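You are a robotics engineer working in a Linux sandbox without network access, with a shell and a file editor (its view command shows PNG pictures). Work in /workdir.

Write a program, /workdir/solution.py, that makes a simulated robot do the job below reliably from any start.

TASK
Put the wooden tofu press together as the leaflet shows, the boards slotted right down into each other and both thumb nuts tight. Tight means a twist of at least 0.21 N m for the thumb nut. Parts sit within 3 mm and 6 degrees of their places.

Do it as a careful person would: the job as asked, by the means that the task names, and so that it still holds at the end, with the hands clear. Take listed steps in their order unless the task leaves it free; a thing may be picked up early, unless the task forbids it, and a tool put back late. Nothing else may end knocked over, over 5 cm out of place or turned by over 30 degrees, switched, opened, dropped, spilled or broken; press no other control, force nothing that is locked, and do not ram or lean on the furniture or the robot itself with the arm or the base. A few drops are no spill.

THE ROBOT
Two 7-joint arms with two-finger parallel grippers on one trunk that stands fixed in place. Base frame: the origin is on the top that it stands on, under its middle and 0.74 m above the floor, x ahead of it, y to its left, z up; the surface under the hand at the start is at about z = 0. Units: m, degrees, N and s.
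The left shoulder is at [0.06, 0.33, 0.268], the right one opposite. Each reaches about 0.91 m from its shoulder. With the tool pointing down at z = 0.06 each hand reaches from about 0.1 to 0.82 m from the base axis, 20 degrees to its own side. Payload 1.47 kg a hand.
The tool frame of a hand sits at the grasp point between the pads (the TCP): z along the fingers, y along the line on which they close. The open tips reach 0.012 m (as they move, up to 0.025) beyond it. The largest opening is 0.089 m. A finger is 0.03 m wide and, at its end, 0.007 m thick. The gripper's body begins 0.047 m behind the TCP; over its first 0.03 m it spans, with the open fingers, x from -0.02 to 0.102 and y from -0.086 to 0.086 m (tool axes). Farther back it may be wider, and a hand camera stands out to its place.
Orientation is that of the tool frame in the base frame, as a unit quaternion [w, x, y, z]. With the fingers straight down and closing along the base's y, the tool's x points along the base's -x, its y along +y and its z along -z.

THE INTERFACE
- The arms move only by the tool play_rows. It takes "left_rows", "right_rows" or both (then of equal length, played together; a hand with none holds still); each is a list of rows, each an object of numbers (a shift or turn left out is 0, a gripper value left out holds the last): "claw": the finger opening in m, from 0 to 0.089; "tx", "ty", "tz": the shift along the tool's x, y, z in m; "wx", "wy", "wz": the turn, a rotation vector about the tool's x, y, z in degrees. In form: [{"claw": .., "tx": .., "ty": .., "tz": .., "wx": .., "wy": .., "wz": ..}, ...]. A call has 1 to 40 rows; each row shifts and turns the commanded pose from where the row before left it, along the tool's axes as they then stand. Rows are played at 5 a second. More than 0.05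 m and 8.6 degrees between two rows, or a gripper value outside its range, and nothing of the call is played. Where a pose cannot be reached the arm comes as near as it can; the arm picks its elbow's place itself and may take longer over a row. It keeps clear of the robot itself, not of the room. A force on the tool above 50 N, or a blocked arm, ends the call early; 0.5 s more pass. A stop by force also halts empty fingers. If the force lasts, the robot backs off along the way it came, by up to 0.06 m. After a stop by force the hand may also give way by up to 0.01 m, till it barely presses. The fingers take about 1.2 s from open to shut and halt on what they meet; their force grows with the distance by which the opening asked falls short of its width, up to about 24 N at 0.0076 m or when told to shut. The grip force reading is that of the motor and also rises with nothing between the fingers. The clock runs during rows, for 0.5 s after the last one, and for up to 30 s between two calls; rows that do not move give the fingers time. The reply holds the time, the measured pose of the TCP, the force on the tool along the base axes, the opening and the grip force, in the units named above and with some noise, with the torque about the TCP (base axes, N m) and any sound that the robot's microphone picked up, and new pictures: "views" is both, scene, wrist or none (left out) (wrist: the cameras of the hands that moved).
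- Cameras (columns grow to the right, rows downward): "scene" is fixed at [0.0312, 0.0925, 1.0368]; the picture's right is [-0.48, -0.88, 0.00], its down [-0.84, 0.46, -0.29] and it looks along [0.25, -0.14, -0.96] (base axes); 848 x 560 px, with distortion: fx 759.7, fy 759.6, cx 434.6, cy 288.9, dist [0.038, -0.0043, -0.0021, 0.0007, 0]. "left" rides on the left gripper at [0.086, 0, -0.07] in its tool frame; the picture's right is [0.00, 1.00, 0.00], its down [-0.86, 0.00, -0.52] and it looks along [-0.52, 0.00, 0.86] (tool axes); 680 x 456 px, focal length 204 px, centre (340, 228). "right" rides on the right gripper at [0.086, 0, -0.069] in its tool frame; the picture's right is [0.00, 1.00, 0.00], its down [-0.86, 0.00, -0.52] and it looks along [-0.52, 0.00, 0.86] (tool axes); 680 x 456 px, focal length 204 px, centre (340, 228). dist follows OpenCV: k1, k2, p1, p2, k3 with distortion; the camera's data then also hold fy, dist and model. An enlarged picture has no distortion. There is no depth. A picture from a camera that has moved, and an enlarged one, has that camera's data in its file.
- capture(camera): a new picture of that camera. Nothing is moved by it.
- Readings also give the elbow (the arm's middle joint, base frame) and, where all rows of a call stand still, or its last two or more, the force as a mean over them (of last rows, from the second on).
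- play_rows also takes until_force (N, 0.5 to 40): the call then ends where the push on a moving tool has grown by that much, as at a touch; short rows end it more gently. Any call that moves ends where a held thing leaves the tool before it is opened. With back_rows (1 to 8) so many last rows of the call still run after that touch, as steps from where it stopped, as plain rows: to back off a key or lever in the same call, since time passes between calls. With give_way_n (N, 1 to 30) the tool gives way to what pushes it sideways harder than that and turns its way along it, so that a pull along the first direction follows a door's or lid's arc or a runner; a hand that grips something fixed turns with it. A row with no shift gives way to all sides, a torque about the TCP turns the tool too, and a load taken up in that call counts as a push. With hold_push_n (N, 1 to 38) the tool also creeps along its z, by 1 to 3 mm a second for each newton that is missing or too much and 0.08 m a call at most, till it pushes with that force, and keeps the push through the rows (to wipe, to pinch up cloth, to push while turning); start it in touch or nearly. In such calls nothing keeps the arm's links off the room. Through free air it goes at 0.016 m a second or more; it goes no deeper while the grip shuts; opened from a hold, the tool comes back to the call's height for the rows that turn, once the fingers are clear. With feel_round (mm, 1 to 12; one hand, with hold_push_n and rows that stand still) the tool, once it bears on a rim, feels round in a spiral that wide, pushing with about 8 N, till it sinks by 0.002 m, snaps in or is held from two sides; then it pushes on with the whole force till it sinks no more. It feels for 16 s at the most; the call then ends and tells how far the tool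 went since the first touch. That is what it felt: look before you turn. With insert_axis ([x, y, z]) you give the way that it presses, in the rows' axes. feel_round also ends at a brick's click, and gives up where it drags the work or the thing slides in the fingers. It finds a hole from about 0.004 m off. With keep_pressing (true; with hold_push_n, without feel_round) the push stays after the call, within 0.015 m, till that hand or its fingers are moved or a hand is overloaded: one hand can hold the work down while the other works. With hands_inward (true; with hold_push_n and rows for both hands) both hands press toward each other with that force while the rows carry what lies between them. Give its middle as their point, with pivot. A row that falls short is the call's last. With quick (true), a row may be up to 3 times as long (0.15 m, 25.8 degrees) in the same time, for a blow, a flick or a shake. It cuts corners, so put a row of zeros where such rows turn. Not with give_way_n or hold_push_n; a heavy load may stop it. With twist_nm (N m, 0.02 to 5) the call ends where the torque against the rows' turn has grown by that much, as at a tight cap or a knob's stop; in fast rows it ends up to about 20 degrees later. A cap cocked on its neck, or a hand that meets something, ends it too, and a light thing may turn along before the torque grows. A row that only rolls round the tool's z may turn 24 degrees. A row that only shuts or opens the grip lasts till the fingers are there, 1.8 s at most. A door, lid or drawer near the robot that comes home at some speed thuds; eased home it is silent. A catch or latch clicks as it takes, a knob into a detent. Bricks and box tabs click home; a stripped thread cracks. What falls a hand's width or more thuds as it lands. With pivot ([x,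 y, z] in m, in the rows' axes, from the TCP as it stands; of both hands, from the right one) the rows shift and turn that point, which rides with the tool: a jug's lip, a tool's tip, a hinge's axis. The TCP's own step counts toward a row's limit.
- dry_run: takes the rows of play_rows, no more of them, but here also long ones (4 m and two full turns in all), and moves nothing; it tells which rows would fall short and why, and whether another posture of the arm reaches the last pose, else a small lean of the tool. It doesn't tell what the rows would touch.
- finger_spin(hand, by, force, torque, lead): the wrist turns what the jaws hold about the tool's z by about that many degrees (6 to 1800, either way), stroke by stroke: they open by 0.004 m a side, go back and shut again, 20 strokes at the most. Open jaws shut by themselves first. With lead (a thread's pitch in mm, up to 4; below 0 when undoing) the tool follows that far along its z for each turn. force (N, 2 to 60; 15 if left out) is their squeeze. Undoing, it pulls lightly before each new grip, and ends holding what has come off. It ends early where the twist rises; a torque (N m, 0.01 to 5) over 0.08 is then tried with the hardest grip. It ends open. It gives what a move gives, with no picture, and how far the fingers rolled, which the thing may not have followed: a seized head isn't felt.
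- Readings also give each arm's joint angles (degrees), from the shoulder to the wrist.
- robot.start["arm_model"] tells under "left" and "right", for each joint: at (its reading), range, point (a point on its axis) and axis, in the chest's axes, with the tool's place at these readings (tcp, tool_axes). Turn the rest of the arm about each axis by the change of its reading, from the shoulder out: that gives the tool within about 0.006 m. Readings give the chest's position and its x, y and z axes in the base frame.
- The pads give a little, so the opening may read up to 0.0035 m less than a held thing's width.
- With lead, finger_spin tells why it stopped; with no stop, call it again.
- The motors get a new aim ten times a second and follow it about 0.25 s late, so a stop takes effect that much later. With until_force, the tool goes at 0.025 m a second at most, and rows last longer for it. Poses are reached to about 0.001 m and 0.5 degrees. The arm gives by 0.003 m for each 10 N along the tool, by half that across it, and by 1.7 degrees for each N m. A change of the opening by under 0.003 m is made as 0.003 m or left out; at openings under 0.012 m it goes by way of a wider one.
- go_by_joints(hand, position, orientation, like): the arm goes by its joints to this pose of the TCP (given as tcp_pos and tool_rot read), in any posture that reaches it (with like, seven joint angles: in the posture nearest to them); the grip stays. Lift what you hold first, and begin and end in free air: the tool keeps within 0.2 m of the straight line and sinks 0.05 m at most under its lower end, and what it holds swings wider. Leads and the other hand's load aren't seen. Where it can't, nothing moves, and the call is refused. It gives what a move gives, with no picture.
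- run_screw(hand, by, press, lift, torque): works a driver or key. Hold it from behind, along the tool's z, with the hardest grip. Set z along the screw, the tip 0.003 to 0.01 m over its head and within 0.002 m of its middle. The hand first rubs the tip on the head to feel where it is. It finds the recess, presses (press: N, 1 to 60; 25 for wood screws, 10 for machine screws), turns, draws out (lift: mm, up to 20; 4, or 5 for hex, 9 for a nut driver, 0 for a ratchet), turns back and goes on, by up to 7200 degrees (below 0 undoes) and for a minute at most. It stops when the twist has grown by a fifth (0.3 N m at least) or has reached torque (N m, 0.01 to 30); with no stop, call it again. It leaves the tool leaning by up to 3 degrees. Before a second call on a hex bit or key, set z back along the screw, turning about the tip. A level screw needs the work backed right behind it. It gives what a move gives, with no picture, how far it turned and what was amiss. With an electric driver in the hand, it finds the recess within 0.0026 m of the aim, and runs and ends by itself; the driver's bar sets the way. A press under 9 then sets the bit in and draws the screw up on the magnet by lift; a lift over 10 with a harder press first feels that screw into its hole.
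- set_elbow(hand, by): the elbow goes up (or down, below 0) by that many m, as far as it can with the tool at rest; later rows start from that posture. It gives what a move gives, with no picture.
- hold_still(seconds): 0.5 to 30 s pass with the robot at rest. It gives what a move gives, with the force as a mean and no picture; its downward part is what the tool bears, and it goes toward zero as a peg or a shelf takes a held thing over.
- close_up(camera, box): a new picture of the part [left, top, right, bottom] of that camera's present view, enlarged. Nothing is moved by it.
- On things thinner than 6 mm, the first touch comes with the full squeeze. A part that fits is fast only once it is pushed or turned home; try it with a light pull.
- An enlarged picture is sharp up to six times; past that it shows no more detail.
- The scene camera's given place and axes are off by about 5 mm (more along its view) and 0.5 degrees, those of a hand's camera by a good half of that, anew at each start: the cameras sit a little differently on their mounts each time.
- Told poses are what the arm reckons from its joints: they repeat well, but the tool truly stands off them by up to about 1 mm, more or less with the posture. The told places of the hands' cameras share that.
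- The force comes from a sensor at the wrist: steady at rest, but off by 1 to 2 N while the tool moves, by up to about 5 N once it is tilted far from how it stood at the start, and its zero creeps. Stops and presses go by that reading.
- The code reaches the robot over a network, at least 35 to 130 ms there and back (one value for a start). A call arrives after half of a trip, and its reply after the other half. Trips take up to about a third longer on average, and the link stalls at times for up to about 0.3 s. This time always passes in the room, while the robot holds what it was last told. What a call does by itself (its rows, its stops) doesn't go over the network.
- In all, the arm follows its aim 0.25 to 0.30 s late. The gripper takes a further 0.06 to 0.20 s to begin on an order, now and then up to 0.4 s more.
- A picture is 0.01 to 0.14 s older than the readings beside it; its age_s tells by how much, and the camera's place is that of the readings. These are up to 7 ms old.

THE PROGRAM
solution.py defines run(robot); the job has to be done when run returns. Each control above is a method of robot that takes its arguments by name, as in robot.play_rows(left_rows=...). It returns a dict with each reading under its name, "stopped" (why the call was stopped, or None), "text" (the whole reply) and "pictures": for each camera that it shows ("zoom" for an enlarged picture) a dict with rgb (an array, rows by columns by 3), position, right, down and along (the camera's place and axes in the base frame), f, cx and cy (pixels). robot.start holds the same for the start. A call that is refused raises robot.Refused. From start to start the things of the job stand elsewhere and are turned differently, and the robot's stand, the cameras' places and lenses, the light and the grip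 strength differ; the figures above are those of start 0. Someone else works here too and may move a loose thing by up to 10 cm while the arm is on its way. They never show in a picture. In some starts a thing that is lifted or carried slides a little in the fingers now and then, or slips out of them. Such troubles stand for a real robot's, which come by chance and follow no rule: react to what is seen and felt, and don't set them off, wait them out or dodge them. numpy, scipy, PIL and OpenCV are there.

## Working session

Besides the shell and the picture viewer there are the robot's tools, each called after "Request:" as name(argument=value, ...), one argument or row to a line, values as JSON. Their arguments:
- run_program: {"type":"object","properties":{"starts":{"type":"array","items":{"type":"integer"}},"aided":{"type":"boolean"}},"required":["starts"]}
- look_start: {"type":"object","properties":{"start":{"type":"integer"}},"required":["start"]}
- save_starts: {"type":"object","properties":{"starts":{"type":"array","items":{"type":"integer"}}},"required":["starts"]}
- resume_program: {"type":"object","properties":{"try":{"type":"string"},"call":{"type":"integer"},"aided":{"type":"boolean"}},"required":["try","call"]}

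Start 0 reads:
time_s: 0.0
left_tcp_pos: [0.4009, 0.2311, 0.2716]
left_tool_rot: [0.0, 0.0, 1.0, 0.0]
left_force: [0.0, 0.0, 0.0]
left_wrist_torque: [0.0, 0.0, 0.0]
left_gripper_width: 0.0888
left_gripper_force: 0.0
left_joint angles: [36.6, -25.0, -17.3, 132.7, -7.7, 71.4, -156.8]
left_elbow: [0.0058, 0.3889, 0.555]
right_tcp_pos: [0.3789, -0.098, 0.3549]
right_tool_rot: [0.0, -0.001, 1.0, 0.0]
right_force: [0.0, 0.0, 0.0]
right_wrist_torque: [0.0, 0.0, 0.0]
right_gripper_width: 0.0888
right_gripper_force: 0.1
right_joint angles: [49.7, -16.5, -11.4, 112.7, -3.3, 83.5, -141.0]
right_elbow: [0.0459, -0.3629, 0.564]
chest position: [0.0, 0.0002, 0.268]
chest axes: [[1.0, 0.0004, 0.0], [-0.0004, 1.0, 0.0], [0.0, 0.0, 1.0]]
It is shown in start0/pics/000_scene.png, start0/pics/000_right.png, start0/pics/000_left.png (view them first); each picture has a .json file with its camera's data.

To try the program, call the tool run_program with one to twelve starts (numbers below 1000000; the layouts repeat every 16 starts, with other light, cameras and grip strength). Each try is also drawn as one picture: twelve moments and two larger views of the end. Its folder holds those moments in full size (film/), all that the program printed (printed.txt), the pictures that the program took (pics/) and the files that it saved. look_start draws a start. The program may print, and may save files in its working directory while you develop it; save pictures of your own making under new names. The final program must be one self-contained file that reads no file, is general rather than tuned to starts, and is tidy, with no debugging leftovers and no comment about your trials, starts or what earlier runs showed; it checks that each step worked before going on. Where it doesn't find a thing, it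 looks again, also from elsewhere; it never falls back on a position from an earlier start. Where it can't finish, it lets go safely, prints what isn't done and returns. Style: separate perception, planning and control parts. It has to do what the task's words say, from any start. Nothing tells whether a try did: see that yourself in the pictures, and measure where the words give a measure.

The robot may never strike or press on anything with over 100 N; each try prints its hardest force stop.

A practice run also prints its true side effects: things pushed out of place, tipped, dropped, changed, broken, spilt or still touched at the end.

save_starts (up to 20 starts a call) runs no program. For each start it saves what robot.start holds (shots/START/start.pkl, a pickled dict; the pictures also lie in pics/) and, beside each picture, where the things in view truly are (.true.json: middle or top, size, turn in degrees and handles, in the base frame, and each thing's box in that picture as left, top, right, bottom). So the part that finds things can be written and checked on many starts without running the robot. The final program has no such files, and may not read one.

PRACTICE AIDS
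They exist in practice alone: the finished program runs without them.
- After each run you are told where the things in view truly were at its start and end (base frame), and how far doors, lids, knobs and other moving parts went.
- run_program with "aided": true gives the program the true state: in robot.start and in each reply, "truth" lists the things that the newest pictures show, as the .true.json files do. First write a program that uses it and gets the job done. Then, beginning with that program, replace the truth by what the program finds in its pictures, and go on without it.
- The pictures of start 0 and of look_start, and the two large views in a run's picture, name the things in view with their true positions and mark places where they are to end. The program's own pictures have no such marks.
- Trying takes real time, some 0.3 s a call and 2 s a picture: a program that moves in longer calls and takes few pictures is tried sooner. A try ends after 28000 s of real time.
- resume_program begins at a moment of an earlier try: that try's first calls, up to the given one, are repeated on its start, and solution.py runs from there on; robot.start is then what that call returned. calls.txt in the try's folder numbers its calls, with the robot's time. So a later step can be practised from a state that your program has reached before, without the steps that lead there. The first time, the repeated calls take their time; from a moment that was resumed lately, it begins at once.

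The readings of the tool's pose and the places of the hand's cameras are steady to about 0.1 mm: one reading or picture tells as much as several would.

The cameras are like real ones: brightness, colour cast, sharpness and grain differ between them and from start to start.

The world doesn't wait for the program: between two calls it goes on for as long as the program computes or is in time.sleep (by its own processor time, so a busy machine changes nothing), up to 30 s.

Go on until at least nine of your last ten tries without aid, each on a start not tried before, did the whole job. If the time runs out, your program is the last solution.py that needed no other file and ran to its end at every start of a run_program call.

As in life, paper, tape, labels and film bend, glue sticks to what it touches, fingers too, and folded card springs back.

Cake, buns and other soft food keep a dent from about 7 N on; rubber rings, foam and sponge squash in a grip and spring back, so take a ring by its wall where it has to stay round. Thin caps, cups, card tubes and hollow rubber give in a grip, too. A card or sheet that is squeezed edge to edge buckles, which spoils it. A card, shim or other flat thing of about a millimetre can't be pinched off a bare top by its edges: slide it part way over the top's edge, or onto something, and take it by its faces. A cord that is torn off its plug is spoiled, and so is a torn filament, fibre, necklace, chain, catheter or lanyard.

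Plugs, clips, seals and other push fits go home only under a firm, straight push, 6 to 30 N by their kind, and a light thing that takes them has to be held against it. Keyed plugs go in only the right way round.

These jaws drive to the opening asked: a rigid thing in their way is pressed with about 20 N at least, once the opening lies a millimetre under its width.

```bash
cd /workdir; ls -laR . | head -50; cat start0/pics/*.json; nproc; free -g; python3 -V
```

```text
.:
total 16
drwxr-xr-x  4 agent agent 4096 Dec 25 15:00 .
drwxr-xr-x 22 root  root  4096 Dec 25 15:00 ..
drwxr-xr-x  2 agent agent 4096 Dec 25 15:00 pics
drwxr-xr-x  3 agent agent 4096 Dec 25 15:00 start0

./pics:
total 8
drwxr-xr-x 2 agent agent 4096 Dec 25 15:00 .
drwxr-xr-x 4 agent agent 4096 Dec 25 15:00 ..

./start0:
total 12
drwxr-xr-x 3 agent agent 4096 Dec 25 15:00 .
drwxr-xr-x 4 agent agent 4096 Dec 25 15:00 ..
drwxr-xr-x 2 agent agent 4096 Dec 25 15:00 pics

./start0/pics:
total 1480
drwxr-xr-x 2 agent agent   4096 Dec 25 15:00 .
drwxr-xr-x 3 agent agent   4096 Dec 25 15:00 ..
-rw-r--r-- 1 agent agent    195 Jan  1  1970 000_left.json
-rw-r--r-- 1 agent agent 443436 Jan  1  1970 000_left.png
-rw-r--r-- 1 agent agent    196 Jan  1  1970 000_right.json
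-rw-r--r-- 1 agent agent 419672 Jan  1  1970 000_right.png
-rw-r--r-- 1 agent agent    276 Jan  1  1970 000_scene.json
-rw-r--r-- 1 agent agent 624631 Jan  1  1970 000_scene.png
{"position": [0.3146, 0.2314, 0.3421], "right": [0.0007, 1.0, 0.0007], "down": [0.8569, -0.0009, 0.5155], "along": [0.5155, 0.0003, -0.8569], "f": 203.6, "cx": 340.0, "cy": 228.0, "age_s": 0.017}{"position": [0.2932, -0.0988, 0.4239], "right": [-0.0012, 1.0, 0.0006], "down": [0.8565, 0.0007, 0.5161], "along": [0.5161, 0.0011, -0.8565], "f": 203.6, "cx": 340.0, "cy": 228.0, "age_s": 0.022}{"position": [0.0312, 0.0925, 1.0368], "right": [-0.4836, -0.8753, 0.0], "down": [-0.8374, 0.4627, -0.291], "along": [0.2547, -0.1407, -0.9567], "f": 759.7, "cx": 434.6, "cy": 288.9, "fy": 759.6, "dist": [0.038, -0.0043, -0.0021, 0.0007, 0], "model": "radial", "age_s": 0.028}2
               total        used        free      shared  buff/cache   available
Mem:               3           0           3           0           0           3
Swap:              0           0           0
Python 3.13.15
```

View /workdir/start0/pics/000_scene.png

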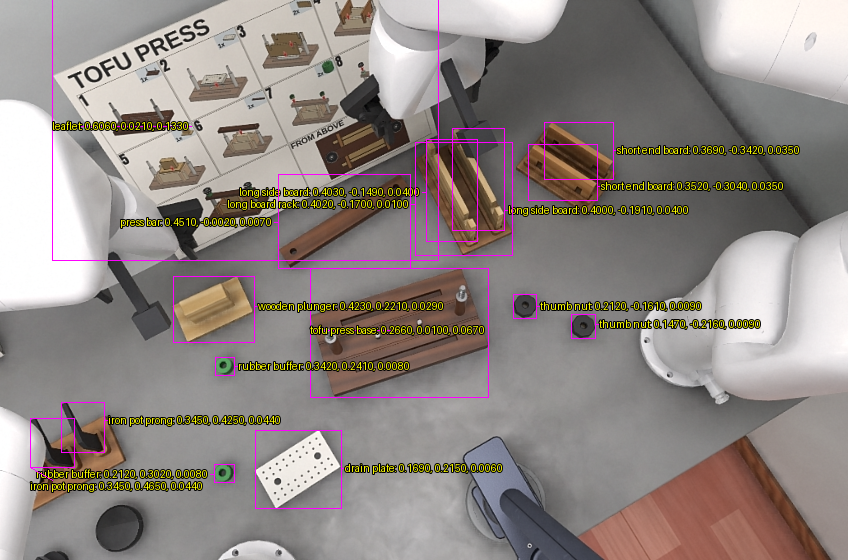

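View /workdir/start0/pics/000_right.png

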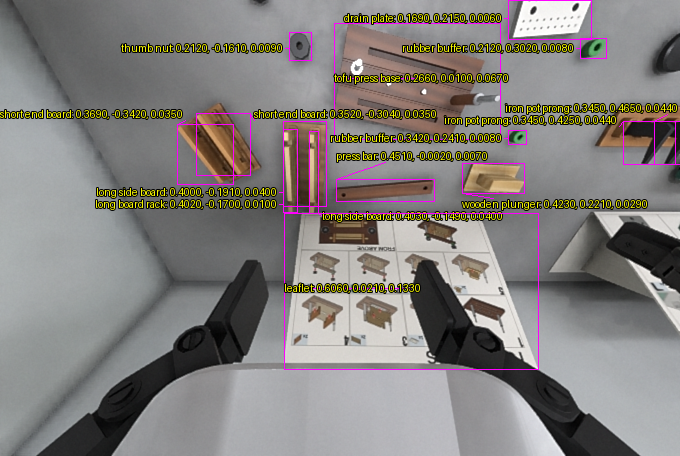

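View /workdir/start0/pics/000_left.png

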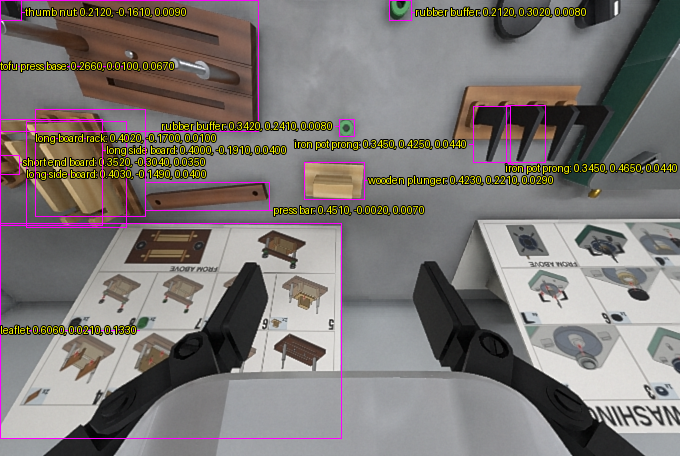

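Request:
save_starts(
  starts=[0,1,2,3,4,5,6,7,8,9,10,11,12,13,14,15],
)

```text
shots/0: start.pkl, pics/000_scene.true.json, pics/000_right.true.json, pics/000_left.true.json
shots/1: start.pkl, pics/000_scene.true.json, pics/000_right.true.json, pics/000_left.true.json
shots/2: start.pkl, pics/000_scene.true.json, pics/000_right.true.json, pics/000_left.true.json
shots/3: start.pkl, pics/000_scene.true.json, pics/000_right.true.json, pics/000_left.true.json
shots/4: start.pkl, pics/000_scene.true.json, pics/000_right.true.json, pics/000_left.true.json
shots/5: start.pkl, pics/000_scene.true.json, pics/000_right.true.json, pics/000_left.true.json
shots/6: start.pkl, pics/000_scene.true.json, pics/000_right.true.json, pics/000_left.true.json
shots/7: start.pkl, pics/000_scene.true.json, pics/000_right.true.json, pics/000_left.true.json
shots/8: start.pkl, pics/000_scene.true.json, pics/000_right.true.json, pics/000_left.true.json
shots/9: start.pkl, pics/000_scene.true.json, pics/000_right.true.json, pics/000_left.true.json
shots/10: start.pkl, pics/000_scene.true.json, pics/000_right.true.json, pics/000_left.true.json
shots/11: start.pkl, pics/000_scene.true.json, pics/000_right.true.json, pics/000_left.true.json
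shots/12: start.pkl, pics/000_scene.true.json, pics/000_right.true.json, pics/000_left.true.json
shots/13: start.pkl, pics/000_scene.true.json, pics/000_right.true.json, pics/000_left.true.json
shots/14: start.pkl, pics/000_scene.true.json, pics/000_right.true.json, pics/000_left.true.json
shots/15: start.pkl, pics/000_scene.true.json, pics/000_right.true.json, pics/000_left.true.json
```

```bash
cd /workdir; ls -R shots | head -40; cat shots/0/pics/*scene.true.json; pip list 2>/dev/null
```

```text
shots:
0
1
10
11
12
13
14
15
2
3
4
5
6
7
8
9

shots/0:
pics
start.pkl

shots/0/pics:
000_left.json
000_left.png
000_left.true.json
000_right.json
000_right.png
000_right.true.json
000_scene.json
000_scene.png
000_scene.true.json

shots/1:
pics
start.pkl

shots/1/pics:
000_left.json
000_left.png
{"time_s": 0.0, "things": [{"name": "tofu press base", "centre": [0.266, 0.01, 0.067], "size": [0.22, 0.116, 0.134], "yaw": 79.0, "tilt": 0, "foot_top_z": [0.0, 0.134], "box": [310, 268, 488, 397]}, {"name": "drain plate", "centre": [0.169, 0.215, 0.006], "size": [0.097, 0.057, 0.012], "yaw": -87.0, "tilt": 0, "foot_top_z": [0.0, 0.012], "box": [255, 430, 341, 508]}, {"name": "long side board", "centre": [0.403, -0.149, 0.04], "size": [0.144, 0.008, 0.06], "yaw": 176.0, "tilt": 0, "foot_top_z": [0.01, 0.07], "box": [426, 139, 477, 241]}, {"name": "short end board", "centre": [0.352, -0.304, 0.035], "size": [0.104, 0.008, 0.05], "yaw": -156.0, "tilt": 0, "foot_top_z": [0.01, 0.06], "box": [528, 144, 597, 200]}, {"name": "long side board", "centre": [0.4, -0.191, 0.04], "size": [0.144, 0.008, 0.06], "yaw": 176.0, "tilt": 0, "foot_top_z": [0.01, 0.07], "box": [452, 128, 504, 230]}, {"name": "short end board", "centre": [0.369, -0.342, 0.035], "size": [0.104, 0.008, 0.05], "yaw": -156.0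, "tilt": 0, "foot_top_z": [0.01, 0.06], "box": [544, 122, 613, 179]}, {"name": "wooden plunger", "centre": [0.423, 0.221, 0.029], "size": [0.097, 0.057, 0.058], "yaw": -93.0, "tilt": 0, "foot_top_z": [0.0, 0.058], "box": [173, 276, 254, 342]}, {"name": "press bar", "centre": [0.451, -0.002, 0.007], "size": [0.208, 0.028, 0.014], "yaw": 95.0, "tilt": 0, "foot_top_z": [0.0, 0.014], "box": [278, 174, 410, 268]}, {"name": "rubber buffer", "centre": [0.342, 0.241, 0.008], "size": [0.022, 0.022, 0.016], "yaw": 53.0, "tilt": 0, "foot_top_z": [0.0, 0.016], "box": [215, 357, 234, 375]}, {"name": "rubber buffer", "centre": [0.212, 0.302, 0.008], "size": [0.022, 0.022, 0.016], "yaw": 35.0, "tilt": 0, "foot_top_z": [0.0, 0.016], "box": [214, 464, 234, 482]}, {"name": "thumb nut", "centre": [0.212, -0.161, 0.009], "size": [0.032, 0.032, 0.018], "yaw": 72.0, "tilt": 0, "foot_top_z": [0.0, 0.018], "box": [513, 294, 536, 318]}, {"name": "thumb nut", "centre": [0.147, -0.216, 0.009], "size": [0.032, 0.032, 0.018], "yaw": 69.0, "tilt": 0, "foot_top_z": [0.0, 0.018], "box": [571, 314, 595, 338]}, {"name": "iron pot prong", "centre": [0.345, 0.425, 0.044], "size": [0.062, 0.006, 0.068], "yaw": -180.0, "tilt": 0, "foot_top_z": [0.01, 0.078], "box": [61, 402, 104, 452]}, {"name": "iron pot prong", "centre": [0.345, 0.465, 0.044], "size": [0.062, 0.006, 0.068], "yaw": -180.0, "tilt": 0, "foot_top_z": [0.01, 0.078], "box": [30, 418, 74, 467]}, {"name": "leaflet", "centre": [0.606, 0.021, 0.133], "size": [0.42, 0.193, 0.265], "yaw": -91.0, "tilt": 0, "foot_top_z": [0.0, 0.265], "box": [52, -5, 438, 260]}, {"name": "long board rack", "centre": [0.402, -0.17, 0.01], "size": [0.08, 0.166, 0.02], "yaw": -94.0, "tilt": 0, "foot_top_z": [0.0, 0.02], "box": [415, 142, 512, 255]}]}
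```

```bash
cd /workdir; python3 -c "
import pickle,json,numpy as np,cv2
s=pickle.load(open('shots/0/start.pkl','rb'))
for k,v in s.items():
    if k=='pictures': print(k,{c:list(p.keys()) for c,p in v.items()})
    else: print(k,repr(v))
print(cv2.__version__)
import scipy;print(scipy.__version__, np.__version__)
for g in range(4):
    ims=[cv2.imread(f'shots/{i}/pics/000_scene.png') for i in range(4*g,4*g+4)]
    cv2.imwrite(f'pics/m{g}.png',np.vstack([np.hstack(ims[:2]),np.hstack(ims[2:])]))
"
for i in $(seq 0 15); do python3 -c "
import json
d={}
for c in ['scene','left','right']:
  for t in json.load(open('shots/$i/pics/000_%s.true.json'%c))['things']:
    d[(t['name'],tuple(t['centre']))]=t
print('--- $i')
for k,t in sorted(d.items()): print(t['name'],t['centre'],t['size'],t['yaw'],t['tilt'], {a:b for a,b in t.items() if a not in ('name','centre','size','yaw','tilt','foot_top_z','box')} or '')
"; done
```

```text
stopped None
text 'time_s: 0.0\nleft_tcp_pos: [0.4009, 0.2311, 0.2716]\nleft_tool_rot: [0.0, 0.0, 1.0, 0.0]\nleft_force: [0.0, 0.0, 0.0]\nleft_wrist_torque: [0.0, 0.0, 0.0]\nleft_gripper_width: 0.0888\nleft_gripper_force: 0.0\nleft_joint angles: [36.6, -25.0, -17.3, 132.7, -7.7, 71.4, -156.8]\nleft_elbow: [0.0058, 0.3889, 0.555]\nright_tcp_pos: [0.3789, -0.098, 0.3549]\nright_tool_rot: [0.0, -0.001, 1.0, 0.0]\nright_force: [0.0, 0.0, 0.0]\nright_wrist_torque: [0.0, 0.0, 0.0]\nright_gripper_width: 0.0888\nright_gripper_force: 0.1\nright_joint angles: [49.7, -16.5, -11.4, 112.7, -3.3, 83.5, -141.0]\nright_elbow: [0.0459, -0.3629, 0.564]\nchest position: [0.0, 0.0002, 0.268]\nchest axes: [[1.0, 0.0004, 0.0], [-0.0004, 1.0, 0.0], [0.0, 0.0, 1.0]]'
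time_s 0.0
left_tcp_pos [0.4009, 0.2311, 0.2716]
left_tool_rot [0.0, 0.0, 1.0, 0.0]
left_force [0.0, 0.0, 0.0]
left_wrist_torque [0.0, 0.0, 0.0]
left_gripper_width 0.0888
left_gripper_force 0.0
left_joint angles [36.6, -25.0, -17.3, 132.7, -7.7, 71.4, -156.8]
left_elbow [0.0058, 0.3889, 0.555]
right_tcp_pos [0.3789, -0.098, 0.3549]
right_tool_rot [0.0, -0.001, 1.0, 0.0]
right_force [0.0, 0.0, 0.0]
right_wrist_torque [0.0, 0.0, 0.0]
right_gripper_width 0.0888
right_gripper_force 0.1
right_joint angles [49.7, -16.5, -11.4, 112.7, -3.3, 83.5, -141.0]
right_elbow [0.0459, -0.3629, 0.564]
chest position [0.0, 0.0002, 0.268]
chest axes [[1.0, 0.0004, 0.0], [-0.0004, 1.0, 0.0], [0.0, 0.0, 1.0]]
pictures {'scene': ['position', 'right', 'down', 'along', 'f', 'cx', 'cy', 'fy', 'dist', 'model', 'age_s', 'rgb'], 'right': ['position', 'right', 'down', 'along', 'f', 'cx', 'cy', 'age_s', 'rgb'], 'left': ['position', 'right', 'down', 'along', 'f', 'cx', 'cy', 'age_s', 'rgb']}
arm_model {'left': {'at': [36.63, -25.0, -17.34, 132.73, -7.66, 71.43, -156.76], 'range': [[-175.0, 175.0], [-116.0, 118.0], [-175.0, 175.0], [-3.0, 181.0], [-175.0, 175.0], [-95.0, 178.0], [-175.0, 175.0]], 'point': [[0.06, 0.33, 0.0], [0.06, 0.33, 0.0], [-0.0394, 0.4039, 0.2656], [0.0064, 0.3893, 0.2868], [0.3312, 0.2608, 0.2505], [0.3312, 0.2608, 0.2505], [0.401, 0.2308, 0.1534]], 'axis': [[0.0, 0.0, -1.0], [0.5967, 0.8025, 0.0], [0.3392, -0.2522, -0.9063], [0.3528, 0.9272, -0.126], [-0.8707, 0.3746, 0.3186], [0.3953, 0.9185, 0.0004], [0.0, -0.0004, 1.0]], 'slides': [False, False, False, False, False, False, False], 'tcp': [0.401, 0.2309, 0.0037], 'tool_axes': [[-1.0, 0.0008, 0.0], [0.0008, 1.0, 0.0004], [0.0, 0.0004, -1.0]]}, 'right': {'at': [49.66, -16.52, -11.43, 112.7, -3.26, 83.49, -141.0], 'range': [[-175.0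, 175.0], [-116.0, 118.0], [-175.0, 175.0], [-3.0, 181.0], [-175.0, 175.0], [-95.0, 178.0], [-175.0, 175.0]], 'point': [[0.06, -0.33, 0.0], [0.06, -0.33, 0.0], [0.0061, -0.3935, 0.2809], [0.0459, -0.3626, 0.2956], [0.3197, -0.1461, 0.3338], [0.3197, -0.1461, 0.3338], [0.3788, -0.0982, 0.2369]], 'axis': [[0.0, 0.0, 1.0], [-0.7622, 0.6474, 0.0], [-0.1841, -0.2167, 0.9587], [-0.6241, 0.7793, 0.0563], [0.7716, 0.626, -0.1128], [-0.6301, 0.7765, -0.0002], [0.0006, 0.0002, -1.0]], 'slides': [False, False, False, False, False, False, False], 'tcp': [0.3789, -0.0982, 0.0871], 'tool_axes': [[-1.0, -0.001, -0.0006], [-0.0011, 1.0, 0.0002], [0.0006, 0.0002, -1.0]]}}
4.12.0
1.16.1 2.3.5
--- 0
drain plate [0.169, 0.215, 0.006] [0.097, 0.057, 0.012] -87.0 0 
iron pot prong [0.345, 0.425, 0.044] [0.062, 0.006, 0.068] -180.0 0 
iron pot prong [0.345, 0.465, 0.044] [0.062, 0.006, 0.068] -180.0 0 
leaflet [0.606, 0.021, 0.133] [0.42, 0.193, 0.265] -91.0 0 
long board rack [0.402, -0.17, 0.01] [0.08, 0.166, 0.02] -94.0 0 
long side board [0.4, -0.191, 0.04] [0.144, 0.008, 0.06] 176.0 0 
long side board [0.403, -0.149, 0.04] [0.144, 0.008, 0.06] 176.0 0 
press bar [0.451, -0.002, 0.007] [0.208, 0.028, 0.014] 95.0 0 
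rubber buffer [0.212, 0.302, 0.008] [0.022, 0.022, 0.016] 35.0 0 
rubber buffer [0.342, 0.241, 0.008] [0.022, 0.022, 0.016] 53.0 0 
short end board [0.352, -0.304, 0.035] [0.104, 0.008, 0.05] -156.0 0 
short end board [0.369, -0.342, 0.035] [0.104, 0.008, 0.05] -156.0 0 
thumb nut [0.147, -0.216, 0.009] [0.032, 0.032, 0.018] 69.0 0 
thumb nut [0.212, -0.161, 0.009] [0.032, 0.032, 0.018] 72.0 0 
tofu press base [0.266, 0.01, 0.067] [0.22, 0.116, 0.134] 79.0 0 
wooden plunger [0.423, 0.221, 0.029] [0.097, 0.057, 0.058] -93.0 0 
--- 1
drain plate [0.26, 0.236, 0.006] [0.097, 0.057, 0.012] -56.0 0 
iron pot prong [0.345, 0.425, 0.044] [0.062, 0.006, 0.068] -180.0 0 
leaflet [0.593, 0.089, 0.133] [0.42, 0.193, 0.265] -90.0 0 
long board rack [0.325, -0.166, 0.01] [0.08, 0.166, 0.02] -96.0 0 
long side board [0.323, -0.187, 0.04] [0.144, 0.008, 0.06] 174.0 0 
long side board [0.328, -0.146, 0.04] [0.144, 0.008, 0.06] 174.0 0 
press bar [0.381, 0.014, 0.007] [0.208, 0.028, 0.014] -78.0 0 
rubber buffer [0.113, 0.188, 0.008] [0.022, 0.022, 0.016] 31.0 0 
rubber buffer [0.185, -0.115, 0.008] [0.022, 0.022, 0.016] 107.0 0 
short board rack [0.312, -0.302, 0.01] [0.08, 0.126, 0.02] -77.0 0 
short end board [0.307, -0.282, 0.035] [0.104, 0.008, 0.05] -167.0 0 
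short end board [0.316, -0.322, 0.035] [0.104, 0.008, 0.05] -167.0 0 
thumb nut [0.079, -0.102, 0.009] [0.032, 0.032, 0.018] 173.0 0 
thumb nut [0.083, -0.153, 0.009] [0.032, 0.032, 0.018] 99.0 0 
tofu press base [0.199, 0.028, 0.067] [0.22, 0.116, 0.134] -20.0 0 
wooden plunger [0.42, 0.225, 0.029] [0.097, 0.057, 0.058] -118.0 0 
--- 2
drain plate [0.203, 0.185, 0.006] [0.097, 0.057, 0.012] 130.0 0 
iron pot prong [0.295, 0.375, 0.044] [0.062, 0.006, 0.068] -180.0 0 
leaflet [0.545, -0.019, 0.133] [0.42, 0.193, 0.265] -97.0 0 
long board rack [0.27, -0.234, 0.01] [0.08, 0.166, 0.02] -94.0 0 
long side board [0.268, -0.255, 0.04] [0.144, 0.008, 0.06] 176.0 0 
long side board [0.271, -0.213, 0.04] [0.144, 0.008, 0.06] 176.0 0 
press bar [0.329, -0.044, 0.007] [0.208, 0.028, 0.014] 79.0 0 
rubber buffer [-0.031, 0.235, 0.008] [0.022, 0.022, 0.016] 0.0 0 
rubber buffer [0.198, 0.091, 0.008] [0.022, 0.022, 0.016] -7.0 0 
short board rack [0.263, -0.364, 0.01] [0.08, 0.126, 0.02] -100.0 0 
short end board [0.259, -0.385, 0.035] [0.104, 0.008, 0.05] 170.0 0 
short end board [0.267, -0.344, 0.035] [0.104, 0.008, 0.05] 170.0 0 
thumb nut [0.039, -0.095, 0.009] [0.032, 0.032, 0.018] -53.0 0 
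thumb nut [0.147, -0.223, 0.009] [0.032, 0.032, 0.018] 81.0 0 
tofu press base [0.211, -0.056, 0.067] [0.22, 0.116, 0.134] -90.0 0 
wooden plunger [0.346, 0.179, 0.029] [0.097, 0.057, 0.058] 13.0 0 
--- 3
drain plate [0.069, 0.206, 0.006] [0.097, 0.057, 0.012] -75.0 0 
iron pot prong [0.345, 0.425, 0.044] [0.062, 0.006, 0.068] -180.0 0 
iron pot prong [0.345, 0.465, 0.044] [0.062, 0.006, 0.068] -180.0 0 
leaflet [0.593, 0.036, 0.133] [0.42, 0.193, 0.265] -87.0 0 
long board rack [0.364, -0.165, 0.01] [0.08, 0.166, 0.02] -79.0 0 
long side board [0.36, -0.144, 0.04] [0.144, 0.008, 0.06] -169.0 0 
long side board [0.368, -0.185, 0.04] [0.144, 0.008, 0.06] -169.0 0 
press bar [0.408, 0.068, 0.007] [0.208, 0.028, 0.014] -86.0 0 
rubber buffer [0.074, 0.015, 0.008] [0.022, 0.022, 0.016] 145.0 0 
rubber buffer [0.148, 0.046, 0.008] [0.022, 0.022, 0.016] 154.0 0 
short end board [0.317, -0.276, 0.035] [0.104, 0.008, 0.05] -176.0 0 
short end board [0.319, -0.318, 0.035] [0.104, 0.008, 0.05] -176.0 0 
thumb nut [0.12, -0.142, 0.009] [0.032, 0.032, 0.018] 148.0 0 
thumb nut [0.169, -0.233, 0.009] [0.032, 0.032, 0.018] 76.0 0 
tofu press base [0.273, 0.028, 0.067] [0.22, 0.116, 0.134] -80.0 0 
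wooden plunger [0.348, 0.27, 0.029] [0.097, 0.057, 0.058] 160.0 0 
--- 4
drain plate [0.373, 0.162, 0.006] [0.097, 0.057, 0.012] -34.0 0 
iron pot prong [0.345, 0.325, 0.044] [0.062, 0.006, 0.068] -180.0 0 
leaflet [0.554, -0.014, 0.133] [0.42, 0.193, 0.265] -91.0 0 
long board rack [0.379, -0.284, 0.01] [0.08, 0.166, 0.02] -88.0 0 
long side board [0.378, -0.263, 0.04] [0.144, 0.008, 0.06] -178.0 0 
long side board [0.379, -0.305, 0.04] [0.144, 0.008, 0.06] -178.0 0 
press bar [0.38, -0.085, 0.007] [0.208, 0.028, 0.014] -90.0 0 
rubber buffer [0.129, -0.031, 0.008] [0.022, 0.022, 0.016] 61.0 0 
rubber buffer [0.422, -0.129, 0.008] [0.022, 0.022, 0.016] 113.0 0 
short board rack [0.199, -0.421, 0.01] [0.08, 0.126, 0.02] -69.0 0 
short end board [0.191, -0.402, 0.035] [0.104, 0.008, 0.05] -159.0 0 
short end board [0.206, -0.441, 0.035] [0.104, 0.008, 0.05] -159.0 0 
thumb nut [0.191, -0.275, 0.009] [0.032, 0.032, 0.018] 71.0 0 
thumb nut [0.314, -0.378, 0.009] [0.032, 0.032, 0.018] 78.0 0 
tofu press base [0.268, -0.062, 0.067] [0.22, 0.116, 0.134] -102.0 0 
wooden plunger [0.135, 0.213, 0.029] [0.097, 0.057, 0.058] 47.0 0 
--- 5
drain plate [0.254, 0.263, 0.006] [0.097, 0.057, 0.012] 7.0 0 
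iron pot prong [0.345, 0.425, 0.044] [0.062, 0.006, 0.068] -180.0 0 
iron pot prong [0.345, 0.465, 0.044] [0.062, 0.006, 0.068] -180.0 0 
iron pot prong [0.345, 0.505, 0.044] [0.062, 0.006, 0.068] -180.0 0 
leaflet [0.566, -0.088, 0.133] [0.42, 0.193, 0.265] -94.0 0 
long board rack [0.351, -0.175, 0.01] [0.08, 0.166, 0.02] -94.0 0 
long side board [0.35, -0.196, 0.04] [0.144, 0.008, 0.06] 176.0 0 
long side board [0.353, -0.154, 0.04] [0.144, 0.008, 0.06] 176.0 0 
press bar [0.388, 0.043, 0.007] [0.208, 0.028, 0.014] -86.0 0 
rubber buffer [0.283, 0.195, 0.008] [0.022, 0.022, 0.016] -116.0 0 
short end board [0.348, -0.342, 0.035] [0.104, 0.008, 0.05] 154.0 0 
short end board [0.366, -0.304, 0.035] [0.104, 0.008, 0.05] 154.0 0 
thumb nut [0.131, -0.165, 0.009] [0.032, 0.032, 0.018] -131.0 0 
thumb nut [0.191, -0.145, 0.009] [0.032, 0.032, 0.018] 78.0 0 
tofu press base [0.269, 0.006, 0.067] [0.22, 0.116, 0.134] -94.0 0 
wooden plunger [0.402, 0.311, 0.029] [0.097, 0.057, 0.058] 12.0 0 
--- 6
drain plate [0.232, 0.137, 0.006] [0.097, 0.057, 0.012] 103.0 0 
iron pot prong [0.345, 0.325, 0.044] [0.062, 0.006, 0.068] -180.0 0 
leaflet [0.568, -0.072, 0.133] [0.42, 0.193, 0.265] -90.0 0 
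long board rack [0.348, -0.273, 0.01] [0.08, 0.166, 0.02] -94.0 0 
long side board [0.347, -0.294, 0.04] [0.144, 0.008, 0.06] 176.0 0 
long side board [0.35, -0.252, 0.04] [0.144, 0.008, 0.06] 176.0 0 
press bar [0.408, -0.023, 0.007] [0.208, 0.028, 0.014] -90.0 0 
rubber buffer [0.11, -0.08, 0.008] [0.022, 0.022, 0.016] 112.0 0 
rubber buffer [0.114, 0.055, 0.008] [0.022, 0.022, 0.016] 106.0 0 
short board rack [0.364, -0.404, 0.01] [0.08, 0.126, 0.02] -118.0 0 
short end board [0.354, -0.423, 0.035] [0.104, 0.008, 0.05] 152.0 0 
short end board [0.374, -0.386, 0.035] [0.104, 0.008, 0.05] 152.0 0 
thumb nut [0.058, -0.129, 0.009] [0.032, 0.032, 0.018] 178.0 0 
thumb nut [0.17, -0.243, 0.009] [0.032, 0.032, 0.018] 81.0 0 
tofu press base [0.277, -0.091, 0.067] [0.22, 0.116, 0.134] 90.0 0 
wooden plunger [0.376, 0.203, 0.029] [0.097, 0.057, 0.058] -135.0 0 
--- 7
drain plate [0.207, 0.337, 0.006] [0.097, 0.057, 0.012] -52.0 0 
iron pot prong [0.345, 0.425, 0.044] [0.062, 0.006, 0.068] -180.0 0 
leaflet [0.564, -0.017, 0.133] [0.42, 0.193, 0.265] -91.0 0 
long board rack [0.337, -0.182, 0.01] [0.08, 0.166, 0.02] -89.0 0 
long side board [0.337, -0.203, 0.04] [0.144, 0.008, 0.06] -179.0 0 
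long side board [0.337, -0.161, 0.04] [0.144, 0.008, 0.06] -179.0 0 
press bar [0.37, 0.069, 0.007] [0.208, 0.028, 0.014] -84.0 0 
rubber buffer [0.179, -0.123, 0.008] [0.022, 0.022, 0.016] -51.0 0 
rubber buffer [0.43, 0.025, 0.008] [0.022, 0.022, 0.016] 28.0 0 
short board rack [0.373, -0.309, 0.01] [0.08, 0.126, 0.02] -88.0 0 
short end board [0.373, -0.288, 0.035] [0.104, 0.008, 0.05] -178.0 0 
short end board [0.374, -0.33, 0.035] [0.104, 0.008, 0.05] -178.0 0 
thumb nut [0.116, -0.19, 0.009] [0.032, 0.032, 0.018] -176.0 0 
thumb nut [0.269, -0.257, 0.009] [0.032, 0.032, 0.018] 82.0 0 
tofu press base [0.225, 0.046, 0.067] [0.22, 0.116, 0.134] -93.0 0 
wooden plunger [0.356, 0.262, 0.029] [0.097, 0.057, 0.058] 68.0 0 
--- 8
drain plate [0.203, 0.327, 0.006] [0.097, 0.057, 0.012] -117.0 0 
iron pot prong [0.345, 0.525, 0.044] [0.062, 0.006, 0.068] -180.0 0 
iron pot prong [0.345, 0.565, 0.044] [0.062, 0.006, 0.068] -180.0 0 
iron pot prong [0.345, 0.605, 0.044] [0.062, 0.006, 0.068] -180.0 0 
iron pot prong [0.345, 0.645, 0.044] [0.062, 0.006, 0.068] -180.0 0 
long side board [0.338, -0.081, 0.04] [0.144, 0.008, 0.06] 173.0 0 
long side board [0.344, -0.04, 0.04] [0.144, 0.008, 0.06] 173.0 0 
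press bar [0.351, 0.136, 0.007] [0.208, 0.028, 0.014] -109.0 0 
rubber buffer [0.262, 0.214, 0.008] [0.022, 0.022, 0.016] 146.0 0 
rubber buffer [0.435, 0.165, 0.008] [0.022, 0.022, 0.016] -37.0 0 
short end board [0.38, -0.212, 0.035] [0.104, 0.008, 0.05] 150.0 0 
short end board [0.401, -0.175, 0.035] [0.104, 0.008, 0.05] 150.0 0 
thumb nut [0.096, -0.007, 0.009] [0.032, 0.032, 0.018] 71.0 0 
thumb nut [0.147, -0.099, 0.009] [0.032, 0.032, 0.018] 5.0 0 
tofu press base [0.101, 0.163, 0.067] [0.22, 0.116, 0.134] 163.0 0 
wooden plunger [0.374, 0.373, 0.029] [0.097, 0.057, 0.058] -111.0 0 
--- 9
drain plate [0.207, -0.059, 0.006] [0.097, 0.057, 0.012] -77.0 0 
iron pot prong [0.345, 0.175, 0.044] [0.062, 0.006, 0.068] -180.0 0 
iron pot prong [0.345, 0.215, 0.044] [0.062, 0.006, 0.068] -180.0 0 
leaflet [0.58, -0.292, 0.133] [0.42, 0.193, 0.265] -95.0 0 
long board rack [0.356, -0.419, 0.01] [0.08, 0.166, 0.02] -86.0 0 
long side board [0.354, -0.398, 0.04] [0.144, 0.008, 0.06] -176.0 0 
long side board [0.357, -0.44, 0.04] [0.144, 0.008, 0.06] -176.0 0 
press bar [0.391, -0.169, 0.007] [0.208, 0.028, 0.014] 101.0 0 
rubber buffer [0.328, -0.008, 0.008] [0.022, 0.022, 0.016] -56.0 0 
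rubber buffer [0.438, -0.321, 0.008] [0.022, 0.022, 0.016] -79.0 0 
short board rack [0.245, -0.572, 0.01] [0.08, 0.126, 0.02] -107.0 0 
short end board [0.239, -0.592, 0.035] [0.104, 0.008, 0.05] 163.0 0 
short end board [0.251, -0.552, 0.035] [0.104, 0.008, 0.05] 163.0 0 
thumb nut [0.112, -0.252, 0.009] [0.032, 0.032, 0.018] 168.0 0 
tofu press base [0.269, -0.245, 0.067] [0.22, 0.116, 0.134] -91.0 0 
wooden plunger [0.445, 0.029, 0.029] [0.097, 0.057, 0.058] 98.0 0 
--- 10
drain plate [0.171, 0.312, 0.006] [0.097, 0.057, 0.012] -104.0 0 
iron pot prong [0.345, 0.525, 0.044] [0.062, 0.006, 0.068] -180.0 0 
iron pot prong [0.345, 0.565, 0.044] [0.062, 0.006, 0.068] -180.0 0 
iron pot prong [0.345, 0.605, 0.044] [0.062, 0.006, 0.068] -180.0 0 
leaflet [0.586, 0.059, 0.133] [0.42, 0.193, 0.265] -85.0 0 
long side board [0.359, -0.073, 0.04] [0.144, 0.008, 0.06] 177.0 0 
long side board [0.361, -0.032, 0.04] [0.144, 0.008, 0.06] 177.0 0 
press bar [0.359, 0.12, 0.007] [0.208, 0.028, 0.014] 96.0 0 
rubber buffer [0.182, 0.435, 0.008] [0.022, 0.022, 0.016] 172.0 0 
rubber buffer [0.24, 0.397, 0.008] [0.022, 0.022, 0.016] -65.0 0 
short end board [0.2, -0.199, 0.035] [0.104, 0.008, 0.05] -174.0 0 
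short end board [0.204, -0.241, 0.035] [0.104, 0.008, 0.05] -174.0 0 
thumb nut [0.107, -0.082, 0.009] [0.032, 0.032, 0.018] 98.0 0 
thumb nut [0.157, -0.02, 0.009] [0.032, 0.032, 0.018] 109.0 0 
tofu press base [0.204, 0.132, 0.067] [0.22, 0.116, 0.134] -89.0 0 
wooden plunger [0.385, 0.302, 0.029] [0.097, 0.057, 0.058] -178.0 0 
--- 11
drain plate [0.227, 0.228, 0.006] [0.097, 0.057, 0.012] -144.0 0 
iron pot prong [0.345, 0.325, 0.044] [0.062, 0.006, 0.068] -180.0 0 
leaflet [0.609, -0.007, 0.133] [0.42, 0.193, 0.265] -89.0 0 
long board rack [0.348, -0.28, 0.01] [0.08, 0.166, 0.02] -92.0 0 
long side board [0.348, -0.301, 0.04] [0.144, 0.008, 0.06] 178.0 0 
long side board [0.349, -0.259, 0.04] [0.144, 0.008, 0.06] 178.0 0 
press bar [0.394, 0.013, 0.007] [0.208, 0.028, 0.014] -101.0 0 
rubber buffer [0.086, -0.036, 0.008] [0.022, 0.022, 0.016] 28.0 0 
rubber buffer [0.176, 0.052, 0.008] [0.022, 0.022, 0.016] -35.0 0 
short board rack [0.214, -0.432, 0.01] [0.08, 0.126, 0.02] -73.0 0 
short end board [0.208, -0.412, 0.035] [0.104, 0.008, 0.05] -163.0 0 
short end board [0.22, -0.452, 0.035] [0.104, 0.008, 0.05] -163.0 0 
thumb nut [0.018, -0.16, 0.009] [0.032, 0.032, 0.018] 33.0 0 
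thumb nut [0.173, -0.265, 0.009] [0.032, 0.032, 0.018] 114.0 0 
tofu press base [0.262, -0.106, 0.067] [0.22, 0.116, 0.134] -88.0 0 
wooden plunger [0.437, 0.204, 0.029] [0.097, 0.057, 0.058] -115.0 0 
--- 12
drain plate [0.147, 0.171, 0.006] [0.097, 0.057, 0.012] 170.0 0 
iron pot prong [0.345, 0.375, 0.044] [0.062, 0.006, 0.068] -180.0 0 
leaflet [0.593, -0.126, 0.133] [0.42, 0.193, 0.265] -96.0 0 
long board rack [0.355, -0.215, 0.01] [0.08, 0.166, 0.02] -82.0 0 
long side board [0.352, -0.195, 0.04] [0.144, 0.008, 0.06] -172.0 0 
long side board [0.358, -0.236, 0.04] [0.144, 0.008, 0.06] -172.0 0 
press bar [0.377, -0.039, 0.007] [0.208, 0.028, 0.014] 80.0 0 
rubber buffer [0.15, -0.076, 0.008] [0.022, 0.022, 0.016] 134.0 0 
rubber buffer [0.442, -0.004, 0.008] [0.022, 0.022, 0.016] -3.0 0 
short board rack [0.296, -0.378, 0.01] [0.08, 0.126, 0.02] -82.0 0 
short end board [0.293, -0.357, 0.035] [0.104, 0.008, 0.05] -172.0 0 
short end board [0.299, -0.399, 0.035] [0.104, 0.008, 0.05] -172.0 0 
thumb nut [0.177, -0.269, 0.009] [0.032, 0.032, 0.018] 115.0 0 
thumb nut [0.229, -0.179, 0.009] [0.032, 0.032, 0.018] -126.0 0 
tofu press base [0.265, 0.007, 0.067] [0.22, 0.116, 0.134] -90.0 0 
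wooden plunger [0.469, 0.156, 0.029] [0.097, 0.057, 0.058] 170.0 0 
--- 13
drain plate [-0.042, 0.111, 0.006] [0.097, 0.057, 0.012] 148.0 0 
iron pot prong [0.295, 0.375, 0.044] [0.062, 0.006, 0.068] -180.0 0 
leaflet [0.543, -0.026, 0.133] [0.42, 0.193, 0.265] -95.0 0 
long board rack [0.315, -0.226, 0.01] [0.08, 0.166, 0.02] -97.0 0 
long side board [0.313, -0.247, 0.04] [0.144, 0.008, 0.06] 173.0 0 
long side board [0.318, -0.206, 0.04] [0.144, 0.008, 0.06] 173.0 0 
press bar [0.351, -0.042, 0.007] [0.208, 0.028, 0.014] -114.0 0 
rubber buffer [0.169, 0.108, 0.008] [0.022, 0.022, 0.016] -94.0 0 
rubber buffer [0.202, 0.271, 0.008] [0.022, 0.022, 0.016] 87.0 0 
short board rack [0.269, -0.338, 0.01] [0.08, 0.126, 0.02] -93.0 0 
short end board [0.268, -0.359, 0.035] [0.104, 0.008, 0.05] 177.0 0 
short end board [0.27, -0.317, 0.035] [0.104, 0.008, 0.05] 177.0 0 
thumb nut [0.112, -0.109, 0.009] [0.032, 0.032, 0.018] 166.0 0 
thumb nut [0.17, -0.205, 0.009] [0.032, 0.032, 0.018] -19.0 0 
tofu press base [0.214, -0.041, 0.067] [0.22, 0.116, 0.134] -94.0 0 
wooden plunger [0.325, 0.181, 0.029] [0.097, 0.057, 0.058] 41.0 0 
--- 14
drain plate [0.113, 0.085, 0.006] [0.097, 0.057, 0.012] -110.0 0 
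iron pot prong [0.345, 0.375, 0.044] [0.062, 0.006, 0.068] -180.0 0 
iron pot prong [0.345, 0.415, 0.044] [0.062, 0.006, 0.068] -180.0 0 
leaflet [0.589, -0.016, 0.133] [0.42, 0.193, 0.265] -98.0 0 
long board rack [0.33, -0.228, 0.01] [0.08, 0.166, 0.02] -82.0 0 
long side board [0.327, -0.207, 0.04] [0.144, 0.008, 0.06] -172.0 0 
long side board [0.332, -0.249, 0.04] [0.144, 0.008, 0.06] -172.0 0 
press bar [0.392, -0.005, 0.007] [0.208, 0.028, 0.014] -108.0 0 
rubber buffer [0.149, -0.022, 0.008] [0.022, 0.022, 0.016] -129.0 0 
rubber buffer [0.223, 0.2, 0.008] [0.022, 0.022, 0.016] 175.0 0 
short board rack [0.346, -0.362, 0.01] [0.08, 0.126, 0.02] -67.0 0 
short end board [0.338, -0.342, 0.035] [0.104, 0.008, 0.05] -157.0 0 
short end board [0.354, -0.381, 0.035] [0.104, 0.008, 0.05] -157.0 0 
thumb nut [0.132, -0.153, 0.009] [0.032, 0.032, 0.018] -112.0 0 
tofu press base [0.255, -0.035, 0.067] [0.22, 0.116, 0.134] -90.0 0 
wooden plunger [0.406, 0.172, 0.029] [0.097, 0.057, 0.058] -84.0 0 
--- 15
drain plate [0.148, 0.08, 0.006] [0.097, 0.057, 0.012] -139.0 0 
iron pot prong [0.345, 0.175, 0.044] [0.062, 0.006, 0.068] -180.0 0 
leaflet [0.593, -0.227, 0.133] [0.42, 0.193, 0.265] -88.0 0 
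long board rack [0.364, -0.41, 0.01] [0.08, 0.166, 0.02] -89.0 0 
long side board [0.364, -0.389, 0.04] [0.144, 0.008, 0.06] -179.0 0 
long side board [0.365, -0.431, 0.04] [0.144, 0.008, 0.06] -179.0 0 
press bar [0.381, -0.236, 0.007] [0.208, 0.028, 0.014] -92.0 0 
rubber buffer [0.168, -0.262, 0.008] [0.022, 0.022, 0.016] 99.0 0 
rubber buffer [0.457, -0.168, 0.008] [0.022, 0.022, 0.016] 167.0 0 
short board rack [0.417, -0.548, 0.01] [0.08, 0.126, 0.02] -73.0 0 
short end board [0.411, -0.528, 0.035] [0.104, 0.008, 0.05] -163.0 0 
short end board [0.424, -0.568, 0.035] [0.104, 0.008, 0.05] -163.0 0 
thumb nut [0.12, -0.458, 0.009] [0.032, 0.032, 0.018] 143.0 0 
thumb nut [0.252, -0.519, 0.009] [0.032, 0.032, 0.018] 64.0 0 
tofu press base [0.261, -0.207, 0.067] [0.22, 0.116, 0.134] -87.0 0 
wooden plunger [0.405, 0.018, 0.029] [0.097, 0.057, 0.058] -121.0 0 
```

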